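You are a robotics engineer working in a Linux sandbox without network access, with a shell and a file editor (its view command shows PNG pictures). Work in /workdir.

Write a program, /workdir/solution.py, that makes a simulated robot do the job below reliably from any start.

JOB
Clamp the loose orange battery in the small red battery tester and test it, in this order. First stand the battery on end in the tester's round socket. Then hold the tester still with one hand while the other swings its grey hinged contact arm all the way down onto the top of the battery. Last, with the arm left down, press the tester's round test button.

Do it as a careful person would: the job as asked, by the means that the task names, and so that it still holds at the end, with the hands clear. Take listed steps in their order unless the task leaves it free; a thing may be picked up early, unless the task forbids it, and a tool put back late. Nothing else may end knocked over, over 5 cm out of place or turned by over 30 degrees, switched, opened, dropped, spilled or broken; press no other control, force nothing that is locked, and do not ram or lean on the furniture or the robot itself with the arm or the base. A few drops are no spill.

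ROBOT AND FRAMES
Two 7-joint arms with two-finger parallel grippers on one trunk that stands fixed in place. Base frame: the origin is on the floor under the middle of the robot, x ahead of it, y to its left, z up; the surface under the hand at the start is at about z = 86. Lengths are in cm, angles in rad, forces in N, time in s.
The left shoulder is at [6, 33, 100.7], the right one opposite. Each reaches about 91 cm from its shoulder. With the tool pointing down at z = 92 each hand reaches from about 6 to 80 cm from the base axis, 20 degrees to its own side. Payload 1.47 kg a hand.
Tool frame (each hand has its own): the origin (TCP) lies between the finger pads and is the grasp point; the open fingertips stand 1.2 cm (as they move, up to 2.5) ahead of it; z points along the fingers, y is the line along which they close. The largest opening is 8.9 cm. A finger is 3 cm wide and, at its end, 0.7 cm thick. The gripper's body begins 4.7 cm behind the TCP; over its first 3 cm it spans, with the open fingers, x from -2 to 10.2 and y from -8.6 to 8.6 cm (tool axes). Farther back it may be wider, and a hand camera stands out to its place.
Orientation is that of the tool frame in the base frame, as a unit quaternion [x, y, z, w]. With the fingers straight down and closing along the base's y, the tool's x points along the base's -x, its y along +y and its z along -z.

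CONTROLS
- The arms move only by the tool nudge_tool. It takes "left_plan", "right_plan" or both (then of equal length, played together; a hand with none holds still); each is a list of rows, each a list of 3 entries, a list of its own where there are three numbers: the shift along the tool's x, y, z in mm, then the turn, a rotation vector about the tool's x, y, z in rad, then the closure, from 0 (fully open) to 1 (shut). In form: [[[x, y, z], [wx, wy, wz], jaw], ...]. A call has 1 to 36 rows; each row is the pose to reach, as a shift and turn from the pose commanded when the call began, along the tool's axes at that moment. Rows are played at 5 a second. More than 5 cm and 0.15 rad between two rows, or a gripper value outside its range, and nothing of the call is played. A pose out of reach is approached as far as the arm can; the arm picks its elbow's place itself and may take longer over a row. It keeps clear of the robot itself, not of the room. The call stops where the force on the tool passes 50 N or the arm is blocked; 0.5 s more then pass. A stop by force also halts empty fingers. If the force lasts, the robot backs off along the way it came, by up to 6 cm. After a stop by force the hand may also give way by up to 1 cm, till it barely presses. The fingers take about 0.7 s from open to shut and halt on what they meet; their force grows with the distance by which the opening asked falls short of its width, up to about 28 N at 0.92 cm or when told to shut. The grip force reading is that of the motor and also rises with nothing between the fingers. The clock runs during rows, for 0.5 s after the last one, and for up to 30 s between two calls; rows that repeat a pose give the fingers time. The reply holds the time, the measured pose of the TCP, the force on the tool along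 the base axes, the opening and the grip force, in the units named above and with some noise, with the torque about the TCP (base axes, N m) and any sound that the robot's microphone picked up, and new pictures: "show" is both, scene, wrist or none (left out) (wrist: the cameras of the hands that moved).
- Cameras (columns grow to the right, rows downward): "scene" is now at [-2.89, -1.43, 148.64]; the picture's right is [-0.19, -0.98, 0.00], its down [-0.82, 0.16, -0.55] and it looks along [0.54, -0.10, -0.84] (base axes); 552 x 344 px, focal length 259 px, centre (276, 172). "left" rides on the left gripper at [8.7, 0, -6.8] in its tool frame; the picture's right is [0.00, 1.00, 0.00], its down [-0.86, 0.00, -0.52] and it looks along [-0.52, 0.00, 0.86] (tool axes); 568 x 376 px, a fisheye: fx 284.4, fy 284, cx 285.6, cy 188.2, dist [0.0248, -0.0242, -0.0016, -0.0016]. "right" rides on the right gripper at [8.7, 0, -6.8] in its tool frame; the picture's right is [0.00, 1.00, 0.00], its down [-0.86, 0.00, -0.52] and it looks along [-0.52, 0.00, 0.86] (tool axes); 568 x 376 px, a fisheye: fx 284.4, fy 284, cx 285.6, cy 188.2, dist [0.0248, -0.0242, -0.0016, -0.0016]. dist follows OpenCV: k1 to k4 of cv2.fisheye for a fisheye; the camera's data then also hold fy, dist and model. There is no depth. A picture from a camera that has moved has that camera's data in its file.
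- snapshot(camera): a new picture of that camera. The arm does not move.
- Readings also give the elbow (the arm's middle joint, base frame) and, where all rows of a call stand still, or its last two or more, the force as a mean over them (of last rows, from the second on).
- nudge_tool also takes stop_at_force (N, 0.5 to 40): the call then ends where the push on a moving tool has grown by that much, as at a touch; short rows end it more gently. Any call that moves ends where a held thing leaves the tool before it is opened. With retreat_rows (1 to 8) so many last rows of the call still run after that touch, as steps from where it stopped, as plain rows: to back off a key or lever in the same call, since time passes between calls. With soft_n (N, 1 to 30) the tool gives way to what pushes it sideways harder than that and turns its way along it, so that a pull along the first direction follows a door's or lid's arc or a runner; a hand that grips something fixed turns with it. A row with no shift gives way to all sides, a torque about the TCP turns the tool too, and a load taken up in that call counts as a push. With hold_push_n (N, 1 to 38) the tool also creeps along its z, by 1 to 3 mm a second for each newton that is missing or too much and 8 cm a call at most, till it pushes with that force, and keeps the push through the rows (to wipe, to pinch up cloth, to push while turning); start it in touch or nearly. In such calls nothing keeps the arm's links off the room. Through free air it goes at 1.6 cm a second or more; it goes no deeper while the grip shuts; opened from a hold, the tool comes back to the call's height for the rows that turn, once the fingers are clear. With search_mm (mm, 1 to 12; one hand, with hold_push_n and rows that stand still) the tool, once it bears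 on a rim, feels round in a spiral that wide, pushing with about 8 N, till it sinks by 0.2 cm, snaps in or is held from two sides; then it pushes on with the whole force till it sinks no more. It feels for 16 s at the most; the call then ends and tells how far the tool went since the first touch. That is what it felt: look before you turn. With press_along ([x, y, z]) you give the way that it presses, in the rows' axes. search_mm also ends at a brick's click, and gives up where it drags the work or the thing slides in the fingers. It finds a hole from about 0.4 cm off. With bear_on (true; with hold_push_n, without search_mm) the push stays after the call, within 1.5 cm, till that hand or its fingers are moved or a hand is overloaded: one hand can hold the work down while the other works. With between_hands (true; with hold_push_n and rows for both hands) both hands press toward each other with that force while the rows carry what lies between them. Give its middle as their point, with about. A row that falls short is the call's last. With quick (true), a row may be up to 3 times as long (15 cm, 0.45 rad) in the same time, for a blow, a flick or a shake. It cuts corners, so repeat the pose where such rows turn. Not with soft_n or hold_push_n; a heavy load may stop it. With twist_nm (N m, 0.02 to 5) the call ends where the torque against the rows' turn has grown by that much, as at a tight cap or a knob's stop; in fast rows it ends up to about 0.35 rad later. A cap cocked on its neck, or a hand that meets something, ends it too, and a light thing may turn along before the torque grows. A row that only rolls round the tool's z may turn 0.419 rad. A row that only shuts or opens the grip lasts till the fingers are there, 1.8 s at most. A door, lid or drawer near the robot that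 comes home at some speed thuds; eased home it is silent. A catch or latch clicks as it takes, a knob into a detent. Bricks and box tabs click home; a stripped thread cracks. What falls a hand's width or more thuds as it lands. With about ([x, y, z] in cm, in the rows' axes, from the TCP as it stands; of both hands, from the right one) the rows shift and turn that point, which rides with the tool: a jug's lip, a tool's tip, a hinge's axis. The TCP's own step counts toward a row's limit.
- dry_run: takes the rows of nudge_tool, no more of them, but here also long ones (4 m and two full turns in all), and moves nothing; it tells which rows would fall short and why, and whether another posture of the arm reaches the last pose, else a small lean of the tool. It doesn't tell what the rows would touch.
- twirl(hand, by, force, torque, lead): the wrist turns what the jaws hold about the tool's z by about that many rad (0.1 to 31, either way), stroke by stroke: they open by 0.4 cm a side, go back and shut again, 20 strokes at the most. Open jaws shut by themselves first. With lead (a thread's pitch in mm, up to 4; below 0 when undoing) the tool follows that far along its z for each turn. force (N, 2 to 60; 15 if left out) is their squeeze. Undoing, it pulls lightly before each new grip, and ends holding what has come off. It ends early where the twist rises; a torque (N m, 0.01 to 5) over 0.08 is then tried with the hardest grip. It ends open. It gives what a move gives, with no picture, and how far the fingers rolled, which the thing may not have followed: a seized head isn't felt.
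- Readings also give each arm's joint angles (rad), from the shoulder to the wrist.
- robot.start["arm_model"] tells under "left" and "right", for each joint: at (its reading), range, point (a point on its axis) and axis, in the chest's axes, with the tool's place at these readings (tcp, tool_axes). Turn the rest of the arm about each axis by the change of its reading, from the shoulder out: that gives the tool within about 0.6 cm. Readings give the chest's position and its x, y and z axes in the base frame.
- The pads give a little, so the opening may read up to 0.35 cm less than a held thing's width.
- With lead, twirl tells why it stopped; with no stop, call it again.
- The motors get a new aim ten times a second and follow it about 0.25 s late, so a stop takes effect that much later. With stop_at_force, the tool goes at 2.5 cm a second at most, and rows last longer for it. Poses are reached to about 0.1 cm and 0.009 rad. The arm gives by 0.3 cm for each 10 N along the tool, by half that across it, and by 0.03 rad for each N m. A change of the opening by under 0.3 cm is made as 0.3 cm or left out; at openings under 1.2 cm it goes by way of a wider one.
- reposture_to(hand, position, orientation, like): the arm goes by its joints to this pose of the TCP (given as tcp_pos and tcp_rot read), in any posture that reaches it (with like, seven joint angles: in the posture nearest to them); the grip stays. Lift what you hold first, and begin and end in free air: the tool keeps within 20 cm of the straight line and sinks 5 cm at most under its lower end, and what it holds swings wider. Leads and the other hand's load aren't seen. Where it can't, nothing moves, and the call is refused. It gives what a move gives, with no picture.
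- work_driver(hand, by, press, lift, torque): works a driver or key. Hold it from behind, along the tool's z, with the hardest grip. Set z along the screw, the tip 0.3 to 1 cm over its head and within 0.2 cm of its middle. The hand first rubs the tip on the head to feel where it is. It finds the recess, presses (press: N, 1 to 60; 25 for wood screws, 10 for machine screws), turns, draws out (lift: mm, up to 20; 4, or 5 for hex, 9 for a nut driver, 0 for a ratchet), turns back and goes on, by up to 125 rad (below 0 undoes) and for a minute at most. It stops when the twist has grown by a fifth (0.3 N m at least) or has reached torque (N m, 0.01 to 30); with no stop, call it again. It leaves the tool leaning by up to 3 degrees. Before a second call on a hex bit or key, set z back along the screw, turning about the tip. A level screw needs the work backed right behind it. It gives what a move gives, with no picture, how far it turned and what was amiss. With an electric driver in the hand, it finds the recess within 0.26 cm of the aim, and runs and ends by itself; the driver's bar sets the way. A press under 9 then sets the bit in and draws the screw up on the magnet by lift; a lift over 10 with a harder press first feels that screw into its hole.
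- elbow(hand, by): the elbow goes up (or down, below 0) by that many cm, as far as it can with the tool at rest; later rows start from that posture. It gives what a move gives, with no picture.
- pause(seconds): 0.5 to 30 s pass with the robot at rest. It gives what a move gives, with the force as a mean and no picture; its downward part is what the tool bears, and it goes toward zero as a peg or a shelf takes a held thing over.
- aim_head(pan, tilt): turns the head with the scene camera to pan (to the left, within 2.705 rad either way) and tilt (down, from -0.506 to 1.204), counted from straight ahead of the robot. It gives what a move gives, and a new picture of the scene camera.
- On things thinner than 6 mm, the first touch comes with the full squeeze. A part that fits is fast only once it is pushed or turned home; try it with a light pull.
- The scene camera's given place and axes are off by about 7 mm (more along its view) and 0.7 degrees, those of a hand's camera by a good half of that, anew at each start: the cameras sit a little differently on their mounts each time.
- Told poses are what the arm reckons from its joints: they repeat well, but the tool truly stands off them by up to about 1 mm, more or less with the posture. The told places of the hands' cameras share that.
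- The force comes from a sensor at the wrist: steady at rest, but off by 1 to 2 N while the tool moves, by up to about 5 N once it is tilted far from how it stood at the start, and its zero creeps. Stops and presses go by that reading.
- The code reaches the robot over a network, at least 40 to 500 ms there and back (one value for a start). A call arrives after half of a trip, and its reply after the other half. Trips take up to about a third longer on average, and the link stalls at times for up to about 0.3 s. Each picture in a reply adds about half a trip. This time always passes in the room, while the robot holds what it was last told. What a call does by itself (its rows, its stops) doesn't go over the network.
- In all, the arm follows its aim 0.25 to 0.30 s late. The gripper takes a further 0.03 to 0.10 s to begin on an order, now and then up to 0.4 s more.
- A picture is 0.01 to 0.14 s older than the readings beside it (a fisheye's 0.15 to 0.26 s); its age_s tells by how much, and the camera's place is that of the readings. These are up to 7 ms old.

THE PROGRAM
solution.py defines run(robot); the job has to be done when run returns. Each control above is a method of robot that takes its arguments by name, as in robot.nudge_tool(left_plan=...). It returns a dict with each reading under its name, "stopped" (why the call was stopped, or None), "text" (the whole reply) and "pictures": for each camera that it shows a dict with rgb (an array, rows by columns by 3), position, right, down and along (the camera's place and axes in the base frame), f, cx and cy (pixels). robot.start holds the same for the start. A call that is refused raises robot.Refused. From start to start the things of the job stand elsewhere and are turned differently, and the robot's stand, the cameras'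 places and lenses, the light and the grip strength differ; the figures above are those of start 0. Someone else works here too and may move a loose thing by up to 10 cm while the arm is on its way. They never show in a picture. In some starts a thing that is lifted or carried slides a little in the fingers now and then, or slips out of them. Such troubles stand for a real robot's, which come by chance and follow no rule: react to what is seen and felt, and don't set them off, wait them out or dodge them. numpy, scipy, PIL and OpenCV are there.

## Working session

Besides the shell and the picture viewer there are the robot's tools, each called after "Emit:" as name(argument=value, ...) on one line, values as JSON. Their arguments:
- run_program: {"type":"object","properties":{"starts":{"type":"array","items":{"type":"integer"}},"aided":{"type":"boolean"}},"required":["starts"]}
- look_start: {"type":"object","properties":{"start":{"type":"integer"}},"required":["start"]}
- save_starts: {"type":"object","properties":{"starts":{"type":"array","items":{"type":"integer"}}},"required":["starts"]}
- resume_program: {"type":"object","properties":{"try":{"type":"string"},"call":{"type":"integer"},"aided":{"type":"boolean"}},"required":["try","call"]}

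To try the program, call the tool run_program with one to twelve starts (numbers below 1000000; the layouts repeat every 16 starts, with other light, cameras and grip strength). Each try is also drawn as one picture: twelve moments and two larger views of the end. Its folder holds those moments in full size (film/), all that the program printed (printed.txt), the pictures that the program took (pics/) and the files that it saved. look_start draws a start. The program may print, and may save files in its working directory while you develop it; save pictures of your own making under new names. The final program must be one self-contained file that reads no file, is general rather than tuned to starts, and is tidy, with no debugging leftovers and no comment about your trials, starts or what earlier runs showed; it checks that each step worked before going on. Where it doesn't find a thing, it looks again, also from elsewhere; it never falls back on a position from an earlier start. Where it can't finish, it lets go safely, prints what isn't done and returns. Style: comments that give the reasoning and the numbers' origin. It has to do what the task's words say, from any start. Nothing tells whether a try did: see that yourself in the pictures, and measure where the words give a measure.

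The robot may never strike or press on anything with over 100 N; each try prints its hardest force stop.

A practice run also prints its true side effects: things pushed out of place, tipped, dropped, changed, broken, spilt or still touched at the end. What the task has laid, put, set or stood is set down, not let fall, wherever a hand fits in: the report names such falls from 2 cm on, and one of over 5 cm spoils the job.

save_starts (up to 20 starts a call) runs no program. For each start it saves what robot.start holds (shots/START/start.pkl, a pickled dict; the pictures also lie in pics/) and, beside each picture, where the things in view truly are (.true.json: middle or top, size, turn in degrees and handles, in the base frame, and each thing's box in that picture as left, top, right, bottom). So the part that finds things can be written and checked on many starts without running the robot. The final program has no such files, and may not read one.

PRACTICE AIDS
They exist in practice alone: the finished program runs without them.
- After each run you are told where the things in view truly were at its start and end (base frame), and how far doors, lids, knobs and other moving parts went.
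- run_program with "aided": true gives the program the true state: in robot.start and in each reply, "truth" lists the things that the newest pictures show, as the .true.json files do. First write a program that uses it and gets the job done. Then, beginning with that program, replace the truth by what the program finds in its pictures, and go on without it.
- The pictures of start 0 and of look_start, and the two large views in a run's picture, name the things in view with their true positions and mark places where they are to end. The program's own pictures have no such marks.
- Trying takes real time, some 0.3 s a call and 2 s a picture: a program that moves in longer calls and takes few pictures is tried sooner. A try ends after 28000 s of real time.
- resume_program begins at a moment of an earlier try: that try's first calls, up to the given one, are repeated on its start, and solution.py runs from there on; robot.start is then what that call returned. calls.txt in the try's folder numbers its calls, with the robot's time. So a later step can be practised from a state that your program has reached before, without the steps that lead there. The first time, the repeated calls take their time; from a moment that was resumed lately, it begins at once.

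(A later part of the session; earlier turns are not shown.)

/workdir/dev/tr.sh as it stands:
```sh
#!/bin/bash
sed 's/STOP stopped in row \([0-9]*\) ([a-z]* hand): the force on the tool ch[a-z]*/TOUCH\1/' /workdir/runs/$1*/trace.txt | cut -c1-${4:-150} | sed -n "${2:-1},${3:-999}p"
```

```bash
cd /workdir; dev/tr.sh 006 44 130
```

```text
#33 46.9 repos r [ 37.5   -1.61 109.2 ] F [0.1, -0.1, -0.5] g 8.89    dq 0.03
#34 47.9 nudge r [ 37.59  -1.73 103.46] F [0.3, 0.1, -0.2] g 8.89    
   TRUTH ery:([50.2, -1.2, 106.8], -75.0, 1) ter:([46.9, -2.9, 90.2], -166.0, 0) arm:95.0 ton:-0.0
   tester r True 0.95/134  [46.87 -2.75 85.99] -165.3 [-0.06  0.26 -0.85]
#36 49.8 nudge l [50.09  0.87 97.14] F [0.0, 0.1, -0.2] g 1.36    
   TRUTH ery:([50.1, -1.2, 94.7], -74.0, 1) ter:([46.9, -2.9, 90.2], -166.0, 0) arm:95.0 ton:-0.0
   tester r True 0.93/132  [46.87 -2.75 85.99] -165.4 [-0.08  0.27 -0.85]
   cell r True score 0.62 1.00/36  [50.11 -0.97 94.71] [-0.   -0.01  1.  ] [-0.12 -0.    3.05  0.   -2.19]
   tester l True 0.89/156  [46.87 -2.74 85.98] -165.4 [-0.2  -0.2   0.62]
   cell l False 0.49/19 [50.12 -0.96 94.69] [-0.   -0.01  1.  ] [-0.07 -0.    3.03  0.   -2.19]
#39 51.8 nudge l [50.06  0.7  95.45] F [0.1, -0.2, 0.1] g 1.36    
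   TRUTH ery:([50.1, -1.4, 93.1], -74.0, 1) ter:([46.9, -2.9, 90.2], -166.0, 0) arm:95.0 ton:-0.0
   tester r True 0.90/131  [46.87 -2.74 85.98] -165.4 [-0.08  0.27 -0.85]
   cell r True score 0.62 1.00/35  [50.07 -1.16 92.98] [ 0.01 -0.    1.  ] [-0.06 -0.    3.05 -0.   -2.19]
   tester l True 0.92/152  [46.87 -2.74 85.98] -165.4 [-0.2  -0.22  0.61]
   cell l True 0.62/24  [50.04 -1.16 93.03] [ 0.01 -0.    1.  ] [-0.1  -0.01  3.01 -0.   -2.19]
#42 53.2 nudge l [50.06  0.67 95.15] F [-0.1, -0.3, 0.1] g 1.36    
#43 54.2 nudge l [50.07  0.8  94.86] F [0.3, 0.0, -0.2] g 1.36    
foot [-0.04  0.08  0.15]
#44 55.8 nudge l [50.1   0.83 94.61] F [0.1, 0.1, -0.3] g 1.36 {'stop_at_force': 4} TOUCH5   
foot [-0.01  0.11 -0.1 ]
#45 57.4 nudge l [50.05  0.73 95.46] F [0.1, -0.2, 0.0] g 1.36    
   tester r True 0.90/129  [46.88 -2.74 85.98] -165.5 [-0.08  0.27 -0.86]
   cell r True score 0.62 1.00/35  [50.05 -1.15 93.03] [-0. -0.  1.] [-0.11 -0.02  3.02 -0.   -2.19]
   tester l True 0.92/155  [46.89 -2.74 85.99] -165.5 [-0.19 -0.23  0.61]
   cell l True 0.56/22  [50.03 -1.15 93.04] [-0. -0.  1.] [-0.12 -0.01  3.01  0.   -2.19]
#48 58.8 nudge l [50.11  0.71 95.12] F [0.1, -0.1, -0.2] g 1.36    
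#49 59.8 nudge l [50.11  0.83 94.92] F [0.1, -0.2, -0.1] g 1.36    
foot [-0.01  0.04  0.23]
#50 61.5 nudge l [50.15  0.84 94.62] F [0.1, 0.3, 0.1] g 1.36 {'stop_at_force': 4} TOUCH5   
foot [ 0.02  0.06 -0.07]
#51 63.1 nudge l [50.1   0.7  95.45] F [-0.2, -0.1, -0.2] g 1.36    
   tester r True 0.88/128  [46.89 -2.73 85.99] -165.5 [-0.09  0.28 -0.86]
   cell r True score 0.64 1.00/35  [50.08 -1.18 93.03] [-0.01 -0.01  1.  ] [-0.11 -0.01  3.02  0.   -2.19]
   tester l True 0.93/155  [46.89 -2.73 85.99] -165.6 [-0.19 -0.24  0.61]
   cell l True 0.62/24  [50.05 -1.18 93.04] [-0.01 -0.01  1.  ] [-0.12 -0.02  3.01 -0.   -2.19]
#54 64.5 nudge l [50.09  0.71 95.09] F [-0.3, -0.1, 0.2] g 1.36    
#55 65.5 nudge l [50.09  0.69 94.87] F [-0.1, -0.1, 0.2] g 1.36    
foot [-0.07 -0.07  0.18]
#56 67.0 nudge l [50.07  0.7  94.68] F [0.0, -0.2, 0.7] g 1.36 {'stop_at_force': 4} TOUCH5   
foot [-0.09 -0.06 -0.01]
#57 68.7 nudge l [50.14  0.7  95.38] F [-0.1, 0.0, 0.0] g 1.36    
   TRUTH ery:([50.2, -1.4, 93.0], -74.0, 1) ter:([46.9, -2.9, 90.2], -166.0, 0) arm:95.0 ton:-0.0
   tester r True 0.91/132  [46.89 -2.73 85.99] -165.6 [-0.09  0.28 -0.86]
   cell r True score 0.65 1.00/35  [50.07 -1.17 92.97] [ 0.   -0.01  1.  ] [-0.12 -0.02  3.01 -0.   -2.2 ]
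   tester l True 0.92/151  [46.9  -2.73 85.99] -165.6 [-0.19 -0.24  0.61]
   cell l True 0.60/24  [50.07 -1.17 92.98] [ 0.   -0.01  1.  ] [-0.12 -0.02  3.   -0.   -2.2 ]
#60 70.1 nudge l [50.17  0.73 95.16] F [-0.2, -0.3, 0.1] g 1.36    
#61 71.2 nudge l [50.26  0.6  94.79] F [0.0, -0.2, 0.0] g 1.36    
foot [ 0.08 -0.16  0.11]
#62 72.7 nudge l [50.23  0.61 94.68] F [-0.3, 0.1, 0.9] g 1.36 {'stop_at_force': 4} TOUCH5   
foot [ 0.05 -0.15  0.  ]
#63 74.4 nudge l [50.15  0.75 95.41] F [-0.1, 0.0, -0.1] g 1.36    
   tester r True 0.90/131  [46.9  -2.73 85.99] -165.6 [-0.1   0.28 -0.86]
   cell r True score 0.60 1.00/35  [50.08 -1.14 93.01] [ 0. -0.  1.] [-0.12 -0.02  3.01 -0.   -2.2 ]
   tester l True 0.93/150  [46.9  -2.73 86.  ] -165.6 [-0.19 -0.25  0.6 ]
   cell l True 0.59/23  [50.07 -1.13 93.01] [ 0. -0.  1.] [-0.12 -0.02  3.   -0.   -2.2 ]
#66 75.7 nudge l [50.25  0.75 95.05] F [0.0, -0.2, 0.1] g 1.36    
#67 76.6 nudge l [50.27  0.71 94.91] F [0.0, -0.2, 0.0] g 1.36    
foot [ 0.12 -0.08  0.24]
#68 78.2 nudge l [50.3   0.71 94.65] F [0.0, 0.1, 0.7] g 1.36 {'stop_at_force': 4} TOUCH5   
foot [ 0.16 -0.07 -0.02]
#69 79.8 nudge l [50.2   0.79 95.36] F [0.2, -0.3, -0.1] g 1.36    
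   TRUTH ery:([50.2, -1.3, 93.0], -74.0, 1) ter:([46.9, -2.9, 90.2], -166.0, 0) arm:95.0 ton:-0.0
   tester r True 0.90/130  [46.9  -2.73 86.  ] -165.7 [-0.11  0.28 -0.87]
   cell r True score 0.65 0.91/32  [50.12 -1.07 92.97] [ 0. -0.  1.] [-0.11 -0.02  3.   -0.   -2.2 ]
   tester l True 0.93/157  [46.9  -2.73 86.  ] -165.7 [-0.19 -0.25  0.6 ]
   cell l False 0.47/19 [50.13 -1.07 92.96] [ 0. -0.  1.] [-0.11 -0.02  3.   -0.   -2.2 ]
#72 81.2 nudge l [50.21  0.86 95.16] F [0.1, -0.2, -0.1] g 1.36    
#73 82.4 nudge l [50.2   0.8  94.88] F [-0.1, -0.1, 0.0] g 1.36    
foot [0.04 0.08 0.19]
#74 84.0 nudge l [50.22  0.73 94.67] F [-0.2, 0.1, 0.7] g 1.36 {'stop_at_force': 4} TOUCH5   
foot [ 0.07  0.02 -0.03]
#75 85.7 nudge l [50.19  0.76 95.37] F [-0.2, -0.5, 0.1] g 1.36    
   TRUTH ery:([50.2, -1.3, 93.0], -74.0, 1) ter:([47.0, -2.9, 90.2], -166.0, 0) arm:95.0 ton:-0.0
   tester r True 0.89/129  [46.9  -2.73 86.  ] -165.7 [-0.11  0.29 -0.87]
   cell r True score 0.56 1.00/35  [50.11 -1.1  92.97] [ 0. -0.  1.] [-0.1  -0.02  3.   -0.   -2.2 ]
   tester l True 0.93/152  [46.9  -2.73 86.  ] -165.7 [-0.19 -0.26  0.6 ]
   cell l True 0.62/24  [50.1  -1.1  92.98] [ 0. -0.  1.] [-0.11 -0.02  3.   -0.   -2.2 ]
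#78 87.1 nudge l [50.09  0.77 95.17] F [0.0, -0.1, -0.4] g 1.36    
#79 88.1 nudge l [50.11  0.77 94.82] F [0.3, -0.1, -0.1] g 1.36    
foot [-0.06  0.06  0.13]
#80 90.0 nudge l [50.11  0.83 94.19] F [0.3, 0.1, -1.3] g 1.36 {'stop_at_force': 4} TOUCH7   
foot [-0.05  0.12 -0.5 ]
Traceback (most recent call last):
  File "solution.py", line 1176, in run
    with contextlib.redirect_stdout(f): _run(_Spy(robot))
```

```bash
cd /workdir; ls; wc -l src/*; cat src/00_head.py src/10_geom.py src/40_arm.py
```

```text
dev
pics
runs
shots
solution.py
src
start0
view
   38 src/00_head.py
   46 src/10_geom.py
  126 src/20_kin.py
  458 src/30_vision.py
   61 src/40_arm.py
  133 src/45_plans.py
  246 src/50_job.py
 1108 total
"""Clamp the orange battery in the red battery tester and test it."""
import itertools
from collections import namedtuple

import cv2
import numpy as np
from scipy import ndimage
from scipy.spatial.transform import Rotation

SIDES = ("left", "right")
X, Y, Z = np.eye(3)

PLATE = np.array([[-4.97, -3.22, 0.1], [4.97, 3.22, 1.58]])
HOUSING = np.array([[-1.9, 1.27, 1.2], [4.97, 3.22, 8.49]])
POST = np.array([[-4.6, 0.95, 1.6], [-2.4, 1.55, 7.2]])
CUP = np.array([[-4.5, -1.75, 1.6], [-2.5, 0.25, 3.8]])
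EDGE_RADIUS = 0.33
DIAL, DIAL_RADIUS = np.array([1.5, 1.19, 5.19]), 2.5
BUTTON, BUTTON_RADIUS = np.array([2.0, -1.45, 1.92]), 1.1
SOCKET, SOCKET_BORE = np.array([-3.5, -0.75, 3.8]), 0.8
SOCKET_FLOOR = 1.9
HINGE = np.array([-3.5, 1.25, 7.2])
# The contact arm as it lies shut, from its hinge.
LEVER = np.array([[-1.1, -4.8, -0.2], [1.1, 0.0, 0.2]])
LEVER_OPEN = 95.0
CELL_RADIUS, CELL_HALF = 0.71, 2.5
SLEEVE, SLEEVE_RADIUS = np.array([-2.42, 1.25]), 0.68

FULL_OPENING = 8.9
# The fingertips' two rounded corners: centres (tool axes, jaws nearly shut) and radius.
TIP_CORNERS = np.array([[-1.25, 0, 2.15], [1.25, 0, 2.15]])
TIP_RADIUS = 0.35
TIP_THICKNESS = 0.7
CAMERA_PLACE = np.array([8.7, 0, -6.8])


class Trouble(Exception):
    """A step didn't work; the message says what was seen or felt."""
# ---------------------------------------------------------------- geometry (poses are 4 x 4)

def unit(v):
    v = np.asarray(v, float)
    return v / np.maximum(np.linalg.norm(v, axis=-1, keepdims=True), 1e-12)


def turn(axis, degrees):
    return Rotation.from_rotvec(np.radians(degrees) * axis).as_matrix()


def pose(place, axes=np.eye(3)):
    result = np.eye(4)
    result[:3, :3], result[:3, 3] = axes, place
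    return result


def shifted(frame, by):
    return pose(frame[:3, 3] + by, frame[:3, :3])


def out_of(frame, points):
    return np.asarray(points) @ frame[:3, :3].T + frame[:3, 3]


def into(frame, points):
    return (np.asarray(points) - frame[:3, 3]) @ frame[:3, :3]


def leaning(heading, lean, camera_low=True):
    """Tool axes with the wrist leaning toward a heading and the jaws closing level (degrees)."""
    down = np.diag([1.0, -1, -1] if camera_low else [-1.0, 1, -1])
    return turn(Z, heading) @ turn(Y, lean) @ down


def touching(axes, point, normal):
    """The pose at which the shut fingertips just touch a surface at this point."""
    inward = -normal @ axes
    # A tip edge that lies flat touches with its middle, a slanted one with its lower corner.
    slant = np.clip(inward * 8, -1, 1)
    tip = TIP_CORNERS[1] * [slant[0], 0, 1] + TIP_RADIUS * unit(inward * [1, 0, 1] + 0.05 * Z)
    return pose(point - axes @ (tip + TIP_THICKNESS * slant[1] * Y), axes)


def heading_of(direction):
    return np.degrees(np.arctan2(direction[1], direction[0]))
# ---------------------------------------------------------------- moving

class Arm:
    """One arm: goals in the base frame, played as rows from where the tool reads."""

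    def __init__(self, robot, side, readings):
        self.robot, self.side, self.readings = robot, side, readings
        self.chain = Chain(robot.start, side)
        self.opening = FULL_OPENING

    def read(self, name):
        return np.array(self.readings[f"{self.side}_{name}"], float)

    @property
    def tool(self):
        return pose(self.read("tcp_pos"), Rotation.from_quat(self.read("tcp_rot")).as_matrix())

    @property
    def balls(self):
        return self.chain.balls(self.read("joint angles")[None])

    def play(self, steps, **options):
        """Plays rows of (shift in cm, turn) and tells why they were stopped, if they were."""
        jaw = float(np.clip(1 - self.opening / FULL_OPENING, 0, 1))
        rows = [[(10 * step[:3]).tolist(), step[3:].tolist(), jaw] for step in steps]
        reply = self.robot.nudge_tool(**{f"{self.side}_plan": rows}, **options)
        self.readings.update(reply)
        return reply["stopped"]

    def move(self, *goals, speed=15.0, **options):
        """Straight lines through the goals at this speed (cm/s), faster if 36 rows need it."""
        back = np.linalg.inv(self.tool)
        ends = np.array([np.r_[local[:3, 3], Rotation.from_matrix(local[:3, :3]).as_rotvec()]
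                         for local in [np.eye(4)] + [back @ goal for goal in goals]])
        legs = np.diff(ends, axis=0)
        counts = np.maximum(np.linalg.norm(legs[:, :3], axis=1) / (speed / 5),
                            np.linalg.norm(legs[:, 3:], axis=1) / 0.12) + 1e-6
        counts = np.ceil(counts * min(1, (36 - len(goals)) / counts.sum())).astype(int)
        return self.play([begin + leg * (row + 1) / count
                          for begin, leg, count in zip(ends, legs, counts)
                          for row in range(count)], **options)

    def shift(self, by, **options):
        return self.move(shifted(self.tool, by), **options)

    def grip(self, opening):
        """Drives the jaws to an opening and gives the one that they reach."""
        self.opening = opening
        self.play(np.zeros((3, 6)))
        return float(self.read("finger_gap"))

    def swing_to(self, goal, joints):
        """By the joints to a pose in free air; False where the robot finds no way."""
        try:
            reply = self.robot.reposture_to(
                hand=self.side, position=goal[:3, 3].tolist(), like=joints.tolist(),
                orientation=Rotation.from_matrix(goal[:3, :3]).as_quat().tolist())
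        except self.robot.Refused:
            return False
        self.readings.update(reply)
        return not reply["stopped"]
```

```bash
cd /workdir; cat src/45_plans.py src/50_job.py; cat dev/trace.py dev/build.sh dev/tr.sh
```

```text
# ---------------------------------------------------------------- poses for each step

def raised(tool, bench):
    """The pose above this one from which the arm may swing about.

    The raised contact arm is 12 cm tall, the battery hangs 5 under the TCP, a swing may sink 5.
    """
    return shifted(tool, max(bench + 23 - tool[2, 3], 0) * Z)


def backed(tool, by):
    return shifted(tool, -by * tool[:3, 2])


def box_points(box):
    ticks = [np.linspace(low, high, int((high - low) / 0.8) + 2) for low, high in box.T]
    return np.stack(np.meshgrid(*ticks), -1).reshape(-1, 3)


def room_beside_tester(scene, tool, opening):
    """The least gap between the hand and the tester as the hand comes straight down to a pose."""
    jaw = opening / 2
    # One half of the hand (it is the same either way along y), as boxes in tool axes.
    boxes = np.array([[[-1.6, jaw, -1.5], [1.6, jaw + 0.7, 2.5]],       # pad
                      [[-0.9, jaw, -2.0], [0.9, jaw + 1.4, 1.8]],       # its backing
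                      [[-1.5, jaw, -5.0], [1.5, jaw + 2.0, -1.3]],      # knuckle
                      [[-0.9, jaw, -9.0], [0.9, jaw + 5.0, -2.8]],      # linkage
                      [[-3.5, 0, -25.0], [3.5, 5.4, -4.7]],             # body
                      [[-6.0, 0, -12.5], [-3.0, 2.0, -8.3]],            # plug
                      [[3.0, 0, -13.0], [11.2, 1.5, -6.3]]])            # camera
    points = np.concatenate([box_points(box) for box in (PLATE, HOUSING, POST, CUP)]
                            + [out_of(lever_frame(scene.lever), box_points(LEVER))])
    points = out_of(scene.tester, points)
    local = into(tool, np.concatenate([points - lift * Z for lift in (0, 2, 5)]))[:, None]
    local[..., 1] = np.abs(local[..., 1])
    return np.linalg.norm(local - np.clip(local, boxes[:, 0], boxes[:, 1]), axis=-1).min()


def view_options(target, bench, headings, elevations, distances):
    """Poses that aim a hand's camera at the target, 12 degrees off centre, clear of the fingers.

    The three lists hold (value, cost) pairs; the heading is that from the target to the camera.
    """
    options = []
    for choice in itertools.product(headings, elevations, distances):
        (heading, elevation, distance), costs = zip(*choice)
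        axes = leaning(heading, 59 + 12 - elevation)    # upright, the camera looks 59 degrees down
        eye = target + distance * turn(Z, heading) @ turn(Y, -elevation) @ X
        tool = pose(eye - axes @ CAMERA_PLACE, axes)
        options.append(([raised(tool, bench), tool], sum(costs)))
    return options


def about(middle, half_range, step):
    """Headings round a preferred one, with costs that reach 2 at the ends."""
    return [(middle + off, 2 * (off / half_range) ** 2)
            for off in range(-half_range, half_range + 1, step)]


def pinch_options(scene, lean):
    """The grip from the plus end's side on the lying battery, if the tester leaves room for it.

    Leaning so, the hand stands the battery up by leaning the rest of 90 degrees the other way.
    The pads' lower corners take it 1.15 cm under its top, clear of the socket that it goes into.
    """
    axes = leaning(np.degrees(scene.state[CELL[3]]), lean, camera_low=False)
    spot = out_of(scene.cell, [CELL_HALF - 1.15, 0, -CELL_RADIUS])
    tool = touching(axes, spot, Z)
    room = room_beside_tester(scene, tool, 2 * CELL_RADIUS + 0.8)
    return [([raised(tool, scene.bench), tool], 4 * max(1 - room, 0))] if room > 0.3 else []


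def over_socket(scene, tool, cell, height):
    """The pose that stands the battery, held as in these poses, upright this high over the rim."""
    axis = np.cross(cell[:3, 0], Z)
    righting = turn(unit(axis), np.degrees(np.arctan2(np.linalg.norm(axis), cell[2, 0])))
    from_foot = tool[:3, 3] - out_of(cell, -CELL_HALF * X)
    return pose(out_of(scene.tester, SOCKET + height * Z) + righting @ from_foot,
                righting @ tool[:3, :3])


def socket_options(scene, tool):
    """The hand over the socket; it leans out to the front, since the post stands right behind."""
    upright = over_socket(scene, tool, scene.cell, 0)
    rim = pose(out_of(scene.tester, SOCKET))
    options = []
    for heading, cost in about(scene.yaw - 95, 20, 10):
        swing = turn(Z, heading - heading_of(-upright[:3, 2]))
        goal = rim @ pose(0, swing) @ np.linalg.inv(rim) @ upright
        options.append(([raised(goal, scene.bench), goal], cost / 2))
    return options


def hold_options(scene):
    """Grips on the meter housing's upper corner, at the end away from the contact arm."""
    corner = np.array([HOUSING[1, 0] - 1.6, HOUSING[:, 1].mean(), HOUSING[1, 2] - 1.2])
    options = []
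    for lean, camera_low in itertools.product((20, 30, 40, 50), (True, False)):
        axes = leaning(0, lean, camera_low)
        tool = scene.tester @ pose(corner - axes @ Z, axes)
        options.append(([raised(backed(tool, 5), scene.bench), tool], ((lean - 35) / 25) ** 2))
    return options


def behind_lever(scene, axes, angle, gap=0.0):
    """The shut fingertips on the contact arm's back at this angle, 0.9 cm short of its end."""
    lever = scene.tester @ lever_frame(angle)
    return touching(axes, out_of(lever, [0, LEVER[0, 1] + 0.9, LEVER[1, 2] + gap]), lever[:3, 2])


def swing_options(scene):
    """The pushing hand leans away from the holding one and trails behind the contact arm."""
    options = []
    for lean, trail, camera_low in itertools.product((15, 25, 35, 45), (10, 20, 30), (True, False)):
        axes = scene.tester[:3, :3] @ turn(X, -trail) @ leaning(180, lean, camera_low)
        begin, end = behind_lever(scene, axes, LEVER_OPEN, 1.2), behind_lever(scene, axes, 0)
        options.append(([raised(begin, scene.bench), begin, end],
                        ((lean - 20) / 30) ** 2 + ((trail - 20) / 30) ** 2))
    return options


def on_button(scene, axes):
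    return touching(axes, out_of(scene.tester, BUTTON), Z)


def button_options(scene):
    """The fingertips' edge lies along the housing; a lean of 25 degrees keeps the hand off it."""
    options = []
    for (heading, cost), camera_low in itertools.product(about(scene.yaw + 5, 15, 15),
                                                         (True, False)):
        tool = on_button(scene, turn(Z, heading) @ turn(X, 25) @ leaning(0, 0, camera_low))
        options.append(([raised(backed(tool, 9), scene.bench), tool], cost / 2))
    return options
# ---------------------------------------------------------------- the job

class Job:
    def __init__(self, robot):
        self.robot = robot
        self.readings = dict(robot.start)
        self.arms = {side: Arm(robot, side, self.readings) for side in SIDES}
        self.scene = Scene()
        self.joints_seen = {side: arm.read("joint angles") for side, arm in self.arms.items()}

    # ---- getting about

    def other(self, side):
        return self.arms[SIDES[1 - SIDES.index(side)]]

    def ways(self, arm, options):
        return arm.chain.ways(options, self.scene.bench) if options else []

    def easiest(self, options, arms=None):
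        ways = [way for arm in arms or self.arms.values() for way in self.ways(arm, options)[:1]]
        return min(ways, key=lambda way: way.cost, default=None)

    def rise(self, arm):
        goal = raised(arm.tool, self.scene.bench)
        if goal[2, 3] > arm.tool[2, 3] + 1:
            arm.move(goal)

    def park(self, arm):
        """Takes the hand up and out in front of its shoulder, turned as suits it best."""
        self.rise(arm)
        place = [33, arm.chain.points[0, 1], self.scene.bench + 32]
        ways = self.ways(arm, [([pose(place, leaning(heading, 0))], 0)
                               for heading in range(0, 360, 45)])
        ways.sort(key=lambda way: way.cost + np.abs(way.joints - arm.read("joint angles")).sum())
        return any(arm.swing_to(way.poses[0], way.joints[0]) for way in ways[:4])

    def approach(self, way, paired=False):
        """Brings an arm to a way's first pose; the other makes room unless they work as a pair."""
        arm, other = self.arms[way.side], self.other(way.side)
        if not paired and clearance(way.balls, other.balls[None])[0] < 8:
            self.park(other)
        self.rise(arm)
        for hindrance in (None, arm) if paired else (None, other, arm):
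            if hindrance:
                self.park(hindrance)
            if arm.swing_to(way.poses[0], way.joints[0]):
                return arm
        raise Trouble(f"the {arm.side} arm finds no way to its work")

    # ---- looking

    def look(self, camera):
        for side, arm in self.arms.items():
            joints = arm.read("joint angles")
            self.scene.posture_changed(side, np.linalg.norm(joints - self.joints_seen[side]))
            self.joints_seen[side] = joints
        return View(camera, self.robot.snapshot(camera=camera)["pictures"][camera])

    def look_from(self, way, paired=False):
        arm = self.approach(way, paired)
        arm.opening = FULL_OPENING
        arm.move(way.poses[-1])
        return self.look(arm.side)

    def find_tester(self):
        views = [View(side, self.robot.start["pictures"][side]) for side in SIDES]
        if not any([self.scene.see_tester(view) for view in views]):
            raise Trouble("no tester")
        if not any([self.scene.see_lying_cell(view) for view in views]):
            raise Trouble("no battery")

    def survey(self):
        """Each hand sees the tester from high and from low, which shows its camera's error."""
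        scene = self.scene
        for arm in self.arms.values():
            for heading, elevation in ((-50, 80), (-130, 35)):
                way = self.easiest(view_options(
                    out_of(scene.tester, 4 * Z), scene.bench, about(scene.yaw + heading, 60, 20),
                    [(elevation, 0)], [(25, 0)]), [arm])
                if way:
                    view = self.look_from(way)
                    scene.see_tester(view)
                    scene.see_lying_cell(view)

    def release_cell(self):
        self.scene.holder = None
        self.scene.assume(CELL, [0, 0, CELL_RADIUS, 0, 0], [50, 50, 0.02, 3, 0.003])

    # ---- first step: the battery into the socket

    def plan_carry(self):
        """The ways to pick the battery up, to stand it in the socket and to watch that."""
        scene, plans = self.scene, []
        for arm, lean in itertools.product(self.arms.values(), (55, 45)):
            picks = self.ways(arm, pinch_options(scene, lean))
            places = self.ways(arm, socket_options(scene, picks[0].poses[-1])) if picks else []
            if places:
                plans.append((picks[0].cost + places[0].cost + (55 - lean) / 10, picks[0], places))
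        for _, pick, places in sorted(plans, key=lambda plan: plan[0]):
            # The carrier's own camera can't judge distance, so the other looks across it.
            sides = about(scene.yaw + 172, 20, 10) + about(scene.yaw - 12, 20, 10)
            watches = self.ways(self.other(pick.side), view_options(
                out_of(scene.tester, SOCKET + Z), scene.bench, sides, [(25, 0), (35, 0.5)],
                [(22, 0), (26, 1), (31, 3)]))
            pairs = best_pairs(places[:12], watches)
            if pairs:
                return pick, *min(pairs, key=lambda pair: pair[0])[1:]
        return None

    def lower_to_bench(self, arm, goal):
        """Feels for the bench round the height of this pose, and rests a millimetre over it."""
        arm.move(shifted(goal, 0.8 * Z), speed=6)
        stopped = arm.move(shifted(goal, -0.8 * Z), speed=0.8, stop_at_force=3)
        if not stopped or arm.tool[2, 3] > goal[2, 3] + 0.5:
            raise Trouble("the fingers didn't meet the bench where it was seen")
        arm.shift(0.1 * Z)

    def pick_up(self, way):
        scene, arm = self.scene, self.approach(way)
        grasp = np.linalg.inv(scene.cell) @ way.poses[-1]
        room = room_beside_tester(scene, way.poses[-1], 2 * CELL_RADIUS)
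        arm.opening = 2 * CELL_RADIUS + 2 * np.clip(room - 0.6, 0.4, 1.1)
        for height in (9, 2.5):
            arm.move(shifted(scene.cell @ grasp, height * Z))
            view = self.look(arm.side)
            scene.see_tester(view)
            if not scene.see_lying_cell(view):
                raise Trouble("the battery is no longer where it lay")
        self.lower_to_bench(arm, scene.cell @ grasp)
        if abs(arm.grip(0) - 2 * CELL_RADIUS) > 0.4:
            raise Trouble("the fingers didn't close on the battery")
        held = np.linalg.inv(arm.tool) @ scene.cell
        scene.holder = arm
        scene.assume(CELL, [held[0, 3], 0, held[2, 3], 0, np.arctan2(held[2, 0], held[0, 0])],
                     [0.15, 0.03, 0.15, 0.015, 0.02])
        arm.shift(3 * Z, speed=5)

    def measure_held(self, arm):
        scene = self.scene
        if arm.read("finger_gap") < CELL_RADIUS:
            raise Trouble("the battery slipped out of the fingers")
        seen = []
        for side in (self.other(arm.side).side, arm.side):
            view = self.look(side)
            seen.append((scene.see_tester(view), scene.see_held_cell(view)))
        return np.any(seen, axis=0).all()

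    def foot(self):
        """The held battery's lower end, from the middle of the socket's rim."""
        return out_of(self.scene.cell, -CELL_HALF * X) - out_of(self.scene.tester, SOCKET)

    def insert(self, arm):
        scene = self.scene

        def aim(height):
            return over_socket(scene, arm.tool, scene.cell, height)

        arm.move(aim(2.5))
        self.measure_held(arm)
        for offset in [0 * X, 0 * X, *0.1 * circle(X, Y, 5)]:
            arm.move(aim(1.2), aim(0.7), speed=2.5)
            self.measure_held(arm)
            arm.move(shifted(aim(0.45), offset), speed=1)
            arm.move(shifted(aim(0.2), offset), speed=1)
            print('foot', self.foot())
            arm.shift(-2.7 * Z, speed=0.8, stop_at_force=4)
            print('foot', self.foot())
            if self.foot()[2] < SOCKET_FLOOR - SOCKET[2] + 0.3:
                break
        else:
            raise Trouble("the battery doesn't go into the socket")
        self.measure_held(arm)
        print('foot', self.foot())
        arm.grip(2 * CELL_RADIUS + 0.8)
        self.release_cell()
        arm.move(backed(arm.tool, 5), speed=5)

    def stand_battery(self):
        pick, place, watch = self.plan_carry()
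        self.pick_up(pick)
        arm = self.approach(place)
        self.scene.see_tester(self.look_from(watch, paired=True))
        self.insert(arm)

    # ---- second step

    def clamp(self):
        scene, pairs = self.scene, []
        for arm in self.arms.values():
            pairs += best_pairs(self.ways(arm, hold_options(scene)),
                                self.ways(self.other(arm.side), swing_options(scene)))
        _, hold, swing = min(pairs, key=lambda pair: pair[0])
        grasp = np.linalg.inv(scene.tester) @ hold.poses[-1]
        holder = self.approach(hold)
        holder.opening = 4.2
        holder.move(backed(scene.tester @ grasp, 5))
        scene.see_tester(self.look(holder.side))
        holder.move(scene.tester @ grasp, speed=5)
        holder.grip(0)
        scene.see_tester(self.look(holder.side))
        pusher = self.approach(swing, paired=True)
        axes = swing.poses[-1][:3, :3]
        pusher.opening = 0
        pusher.move(behind_lever(scene, axes, LEVER_OPEN, 1.2), speed=8)
        scene.see_tester(self.look(pusher.side))
        pusher.move(*[behind_lever(scene, axes, a) for a in range(95, 10, -10)], speed=2, stop_at_force=30)
        for force in (3, 6, 12, 20):
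            pusher.shift(-2 * Z, speed=0.8, stop_at_force=force)
            print('over', (pusher.tool - behind_lever(scene, axes, 0))[:3, 3])
            self.look(pusher.side)
        pusher.shift(3 * Z)
        self.look(pusher.side)
        scene.lever = 0
        self.rise(pusher)
        self.look(pusher.side)
        holder.grip(4.2)
        holder.move(backed(holder.tool, 5), speed=5)

    def press(self):
        scene = self.scene
        way = self.easiest(button_options(scene))
        arm = self.approach(way)
        axes = way.poses[-1][:3, :3]
        arm.opening = 0
        arm.move(backed(on_button(scene, axes), 9))
        scene.see_tester(self.look(arm.side))
        arm.move(shifted(on_button(scene, axes), 0.8 * Z), speed=6)
        arm.shift(-2 * Z, speed=0.8, stop_at_force=8)
        print('over', (arm.tool - on_button(scene, axes))[:3, 3])
        arm.play(np.zeros((5, 6)), hold_push_n=8, press_along=(-Z @ axes).tolist())
        self.look(arm.side)
        arm.shift(0.8 * Z)
        self.look(arm.side)
        arm.move(backed(on_button(scene, axes), 9))
        self.look(arm.side)
        self.park(arm)


def run(robot):
    job = Job(robot)
    job.release_cell()
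    job.find_tester()
    job.survey()
    job.stand_battery()
    job.clamp()
    job.press()
# ---- development tracing only
np.set_printoptions(precision=2, suppress=True, linewidth=220)
_run = run
class _Spy:
    def __init__(self, robot): self._r = robot; self.start = robot.start; self.Refused = robot.Refused; self.n = 0; self.last = None
    def __getattr__(self, name):
        f = getattr(self._r, name)
        def call(**k):
            self.n += 1
            try: r = f(**k)
            except self.Refused as e:
                print(f'#{self.n}', name, k.get('hand'), 'REFUSED', e); raise
            h = k.get('hand') or ('left' if 'left_plan' in k else 'right')
            if 'clock' in r:
                extra = [l[:90] for l in r['text'].split('\n') if not l.startswith(('left_', 'right_', 'chest', 'head ', 'clock', 'stopped')) and 'joints allow' not in l]
                o = {a: b for a, b in k.items() if a in ('stop_at_force', 'hold_push_n')}
                print(f'#{self.n}', r['clock'], name[:5], h[0], np.array(r[h + '_tcp_pos']), 'F', r[h + '_contact_force'], 'g', r[h + '_finger_gap'], o or '', ('STOP ' + r['stopped'][:60]) if r['stopped'] else '', extra or '',
                      ('dq %.2f' % np.abs(np.array(r[h + '_joint angles']) - k['like']).max()) if 'like' in k else '')
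            if name == 'snapshot' and 'truth' in r:
                D = {}
                for t in r['truth']:
                    if t['name'].startswith(('battery tester', 'rech')) and not (t['name'].startswith('rech') and t['centre'][1] < -22): D.setdefault(t['name'], t)
                s = ' '.join(f"{n[-3:]}:{t['now'] if 'now' in t else (t['centre'], t['yaw'], t['tilt'])}" for n, t in D.items())
                if s != self.last: print('   TRUTH', s)
                self.last = s
            return r
        return call
def _wrap():
    st = Scene.see_tester
    fit0, ab0 = Scene.fit, Scene.absorb
    cs0 = cell_scores
    log = []
    def fit(self, *a):
        f = fit0(self, *a); log.append('%.2f/%d' % (f.share, f.count)); return f
    def absorb(self, *a):
        m = ab0(self, *a); log.append('MOVED' if m else ''); return m
    def cs(*a):
        s = cs0(*a); log.append('score %.2f' % s.max()); return s
    def see_tester(self, view):
        log.clear(); ok = st(self, view)
        print('   tester', view.camera[0], bool(ok), *log, self.state[:3], '%.1f' % self.yaw, self.state[MOUNT[view.camera][:3]] if view.camera in MOUNT else ''); return ok
    def wrap(sc):
        def see_cell(self, view, *a):
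            log.clear(); ok = sc(self, view, *a)
            print('   cell', view.camera[0], bool(ok), *log, self.cell[:3, 3], self.cell[:3, 0], self.state[CELL] if self.holder else ''); return ok
        return see_cell
    Scene.fit, Scene.absorb, Scene.see_tester, Scene.see_lying_cell, Scene.see_held_cell = fit, absorb, see_tester, wrap(Scene.see_lying_cell), wrap(Scene.see_held_cell)
    globals()['cell_scores'] = cs
_wrap()
def run(robot):
    import sys, io, contextlib, traceback
    with open('trace.txt', 'w') as f:
        try:
            with contextlib.redirect_stdout(f): _run(_Spy(robot))
        except Exception:
            f.write(traceback.format_exc()); print('CRASH', traceback.format_exc()[-300:])
    print(open('trace.txt').read().strip().split('\n')[-1][:150])
#!/bin/bash
# usage: build.sh out [extra files]
cd /workdir; out=$1; shift
python - "$out" src/[0-4]*.py "$@" <<'P'
import sys
open(sys.argv[1],'w').write('\n\n\n'.join(open(f).read().strip('\n') for f in sys.argv[2:])+'\n')
P
#!/bin/bash
sed 's/STOP stopped in row \([0-9]*\) ([a-z]* hand): the force on the tool ch[a-z]*/TOUCH\1/' /workdir/runs/$1*/trace.txt | cut -c1-${4:-150} | sed -n "${2:-1},${3:-999}p"
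```

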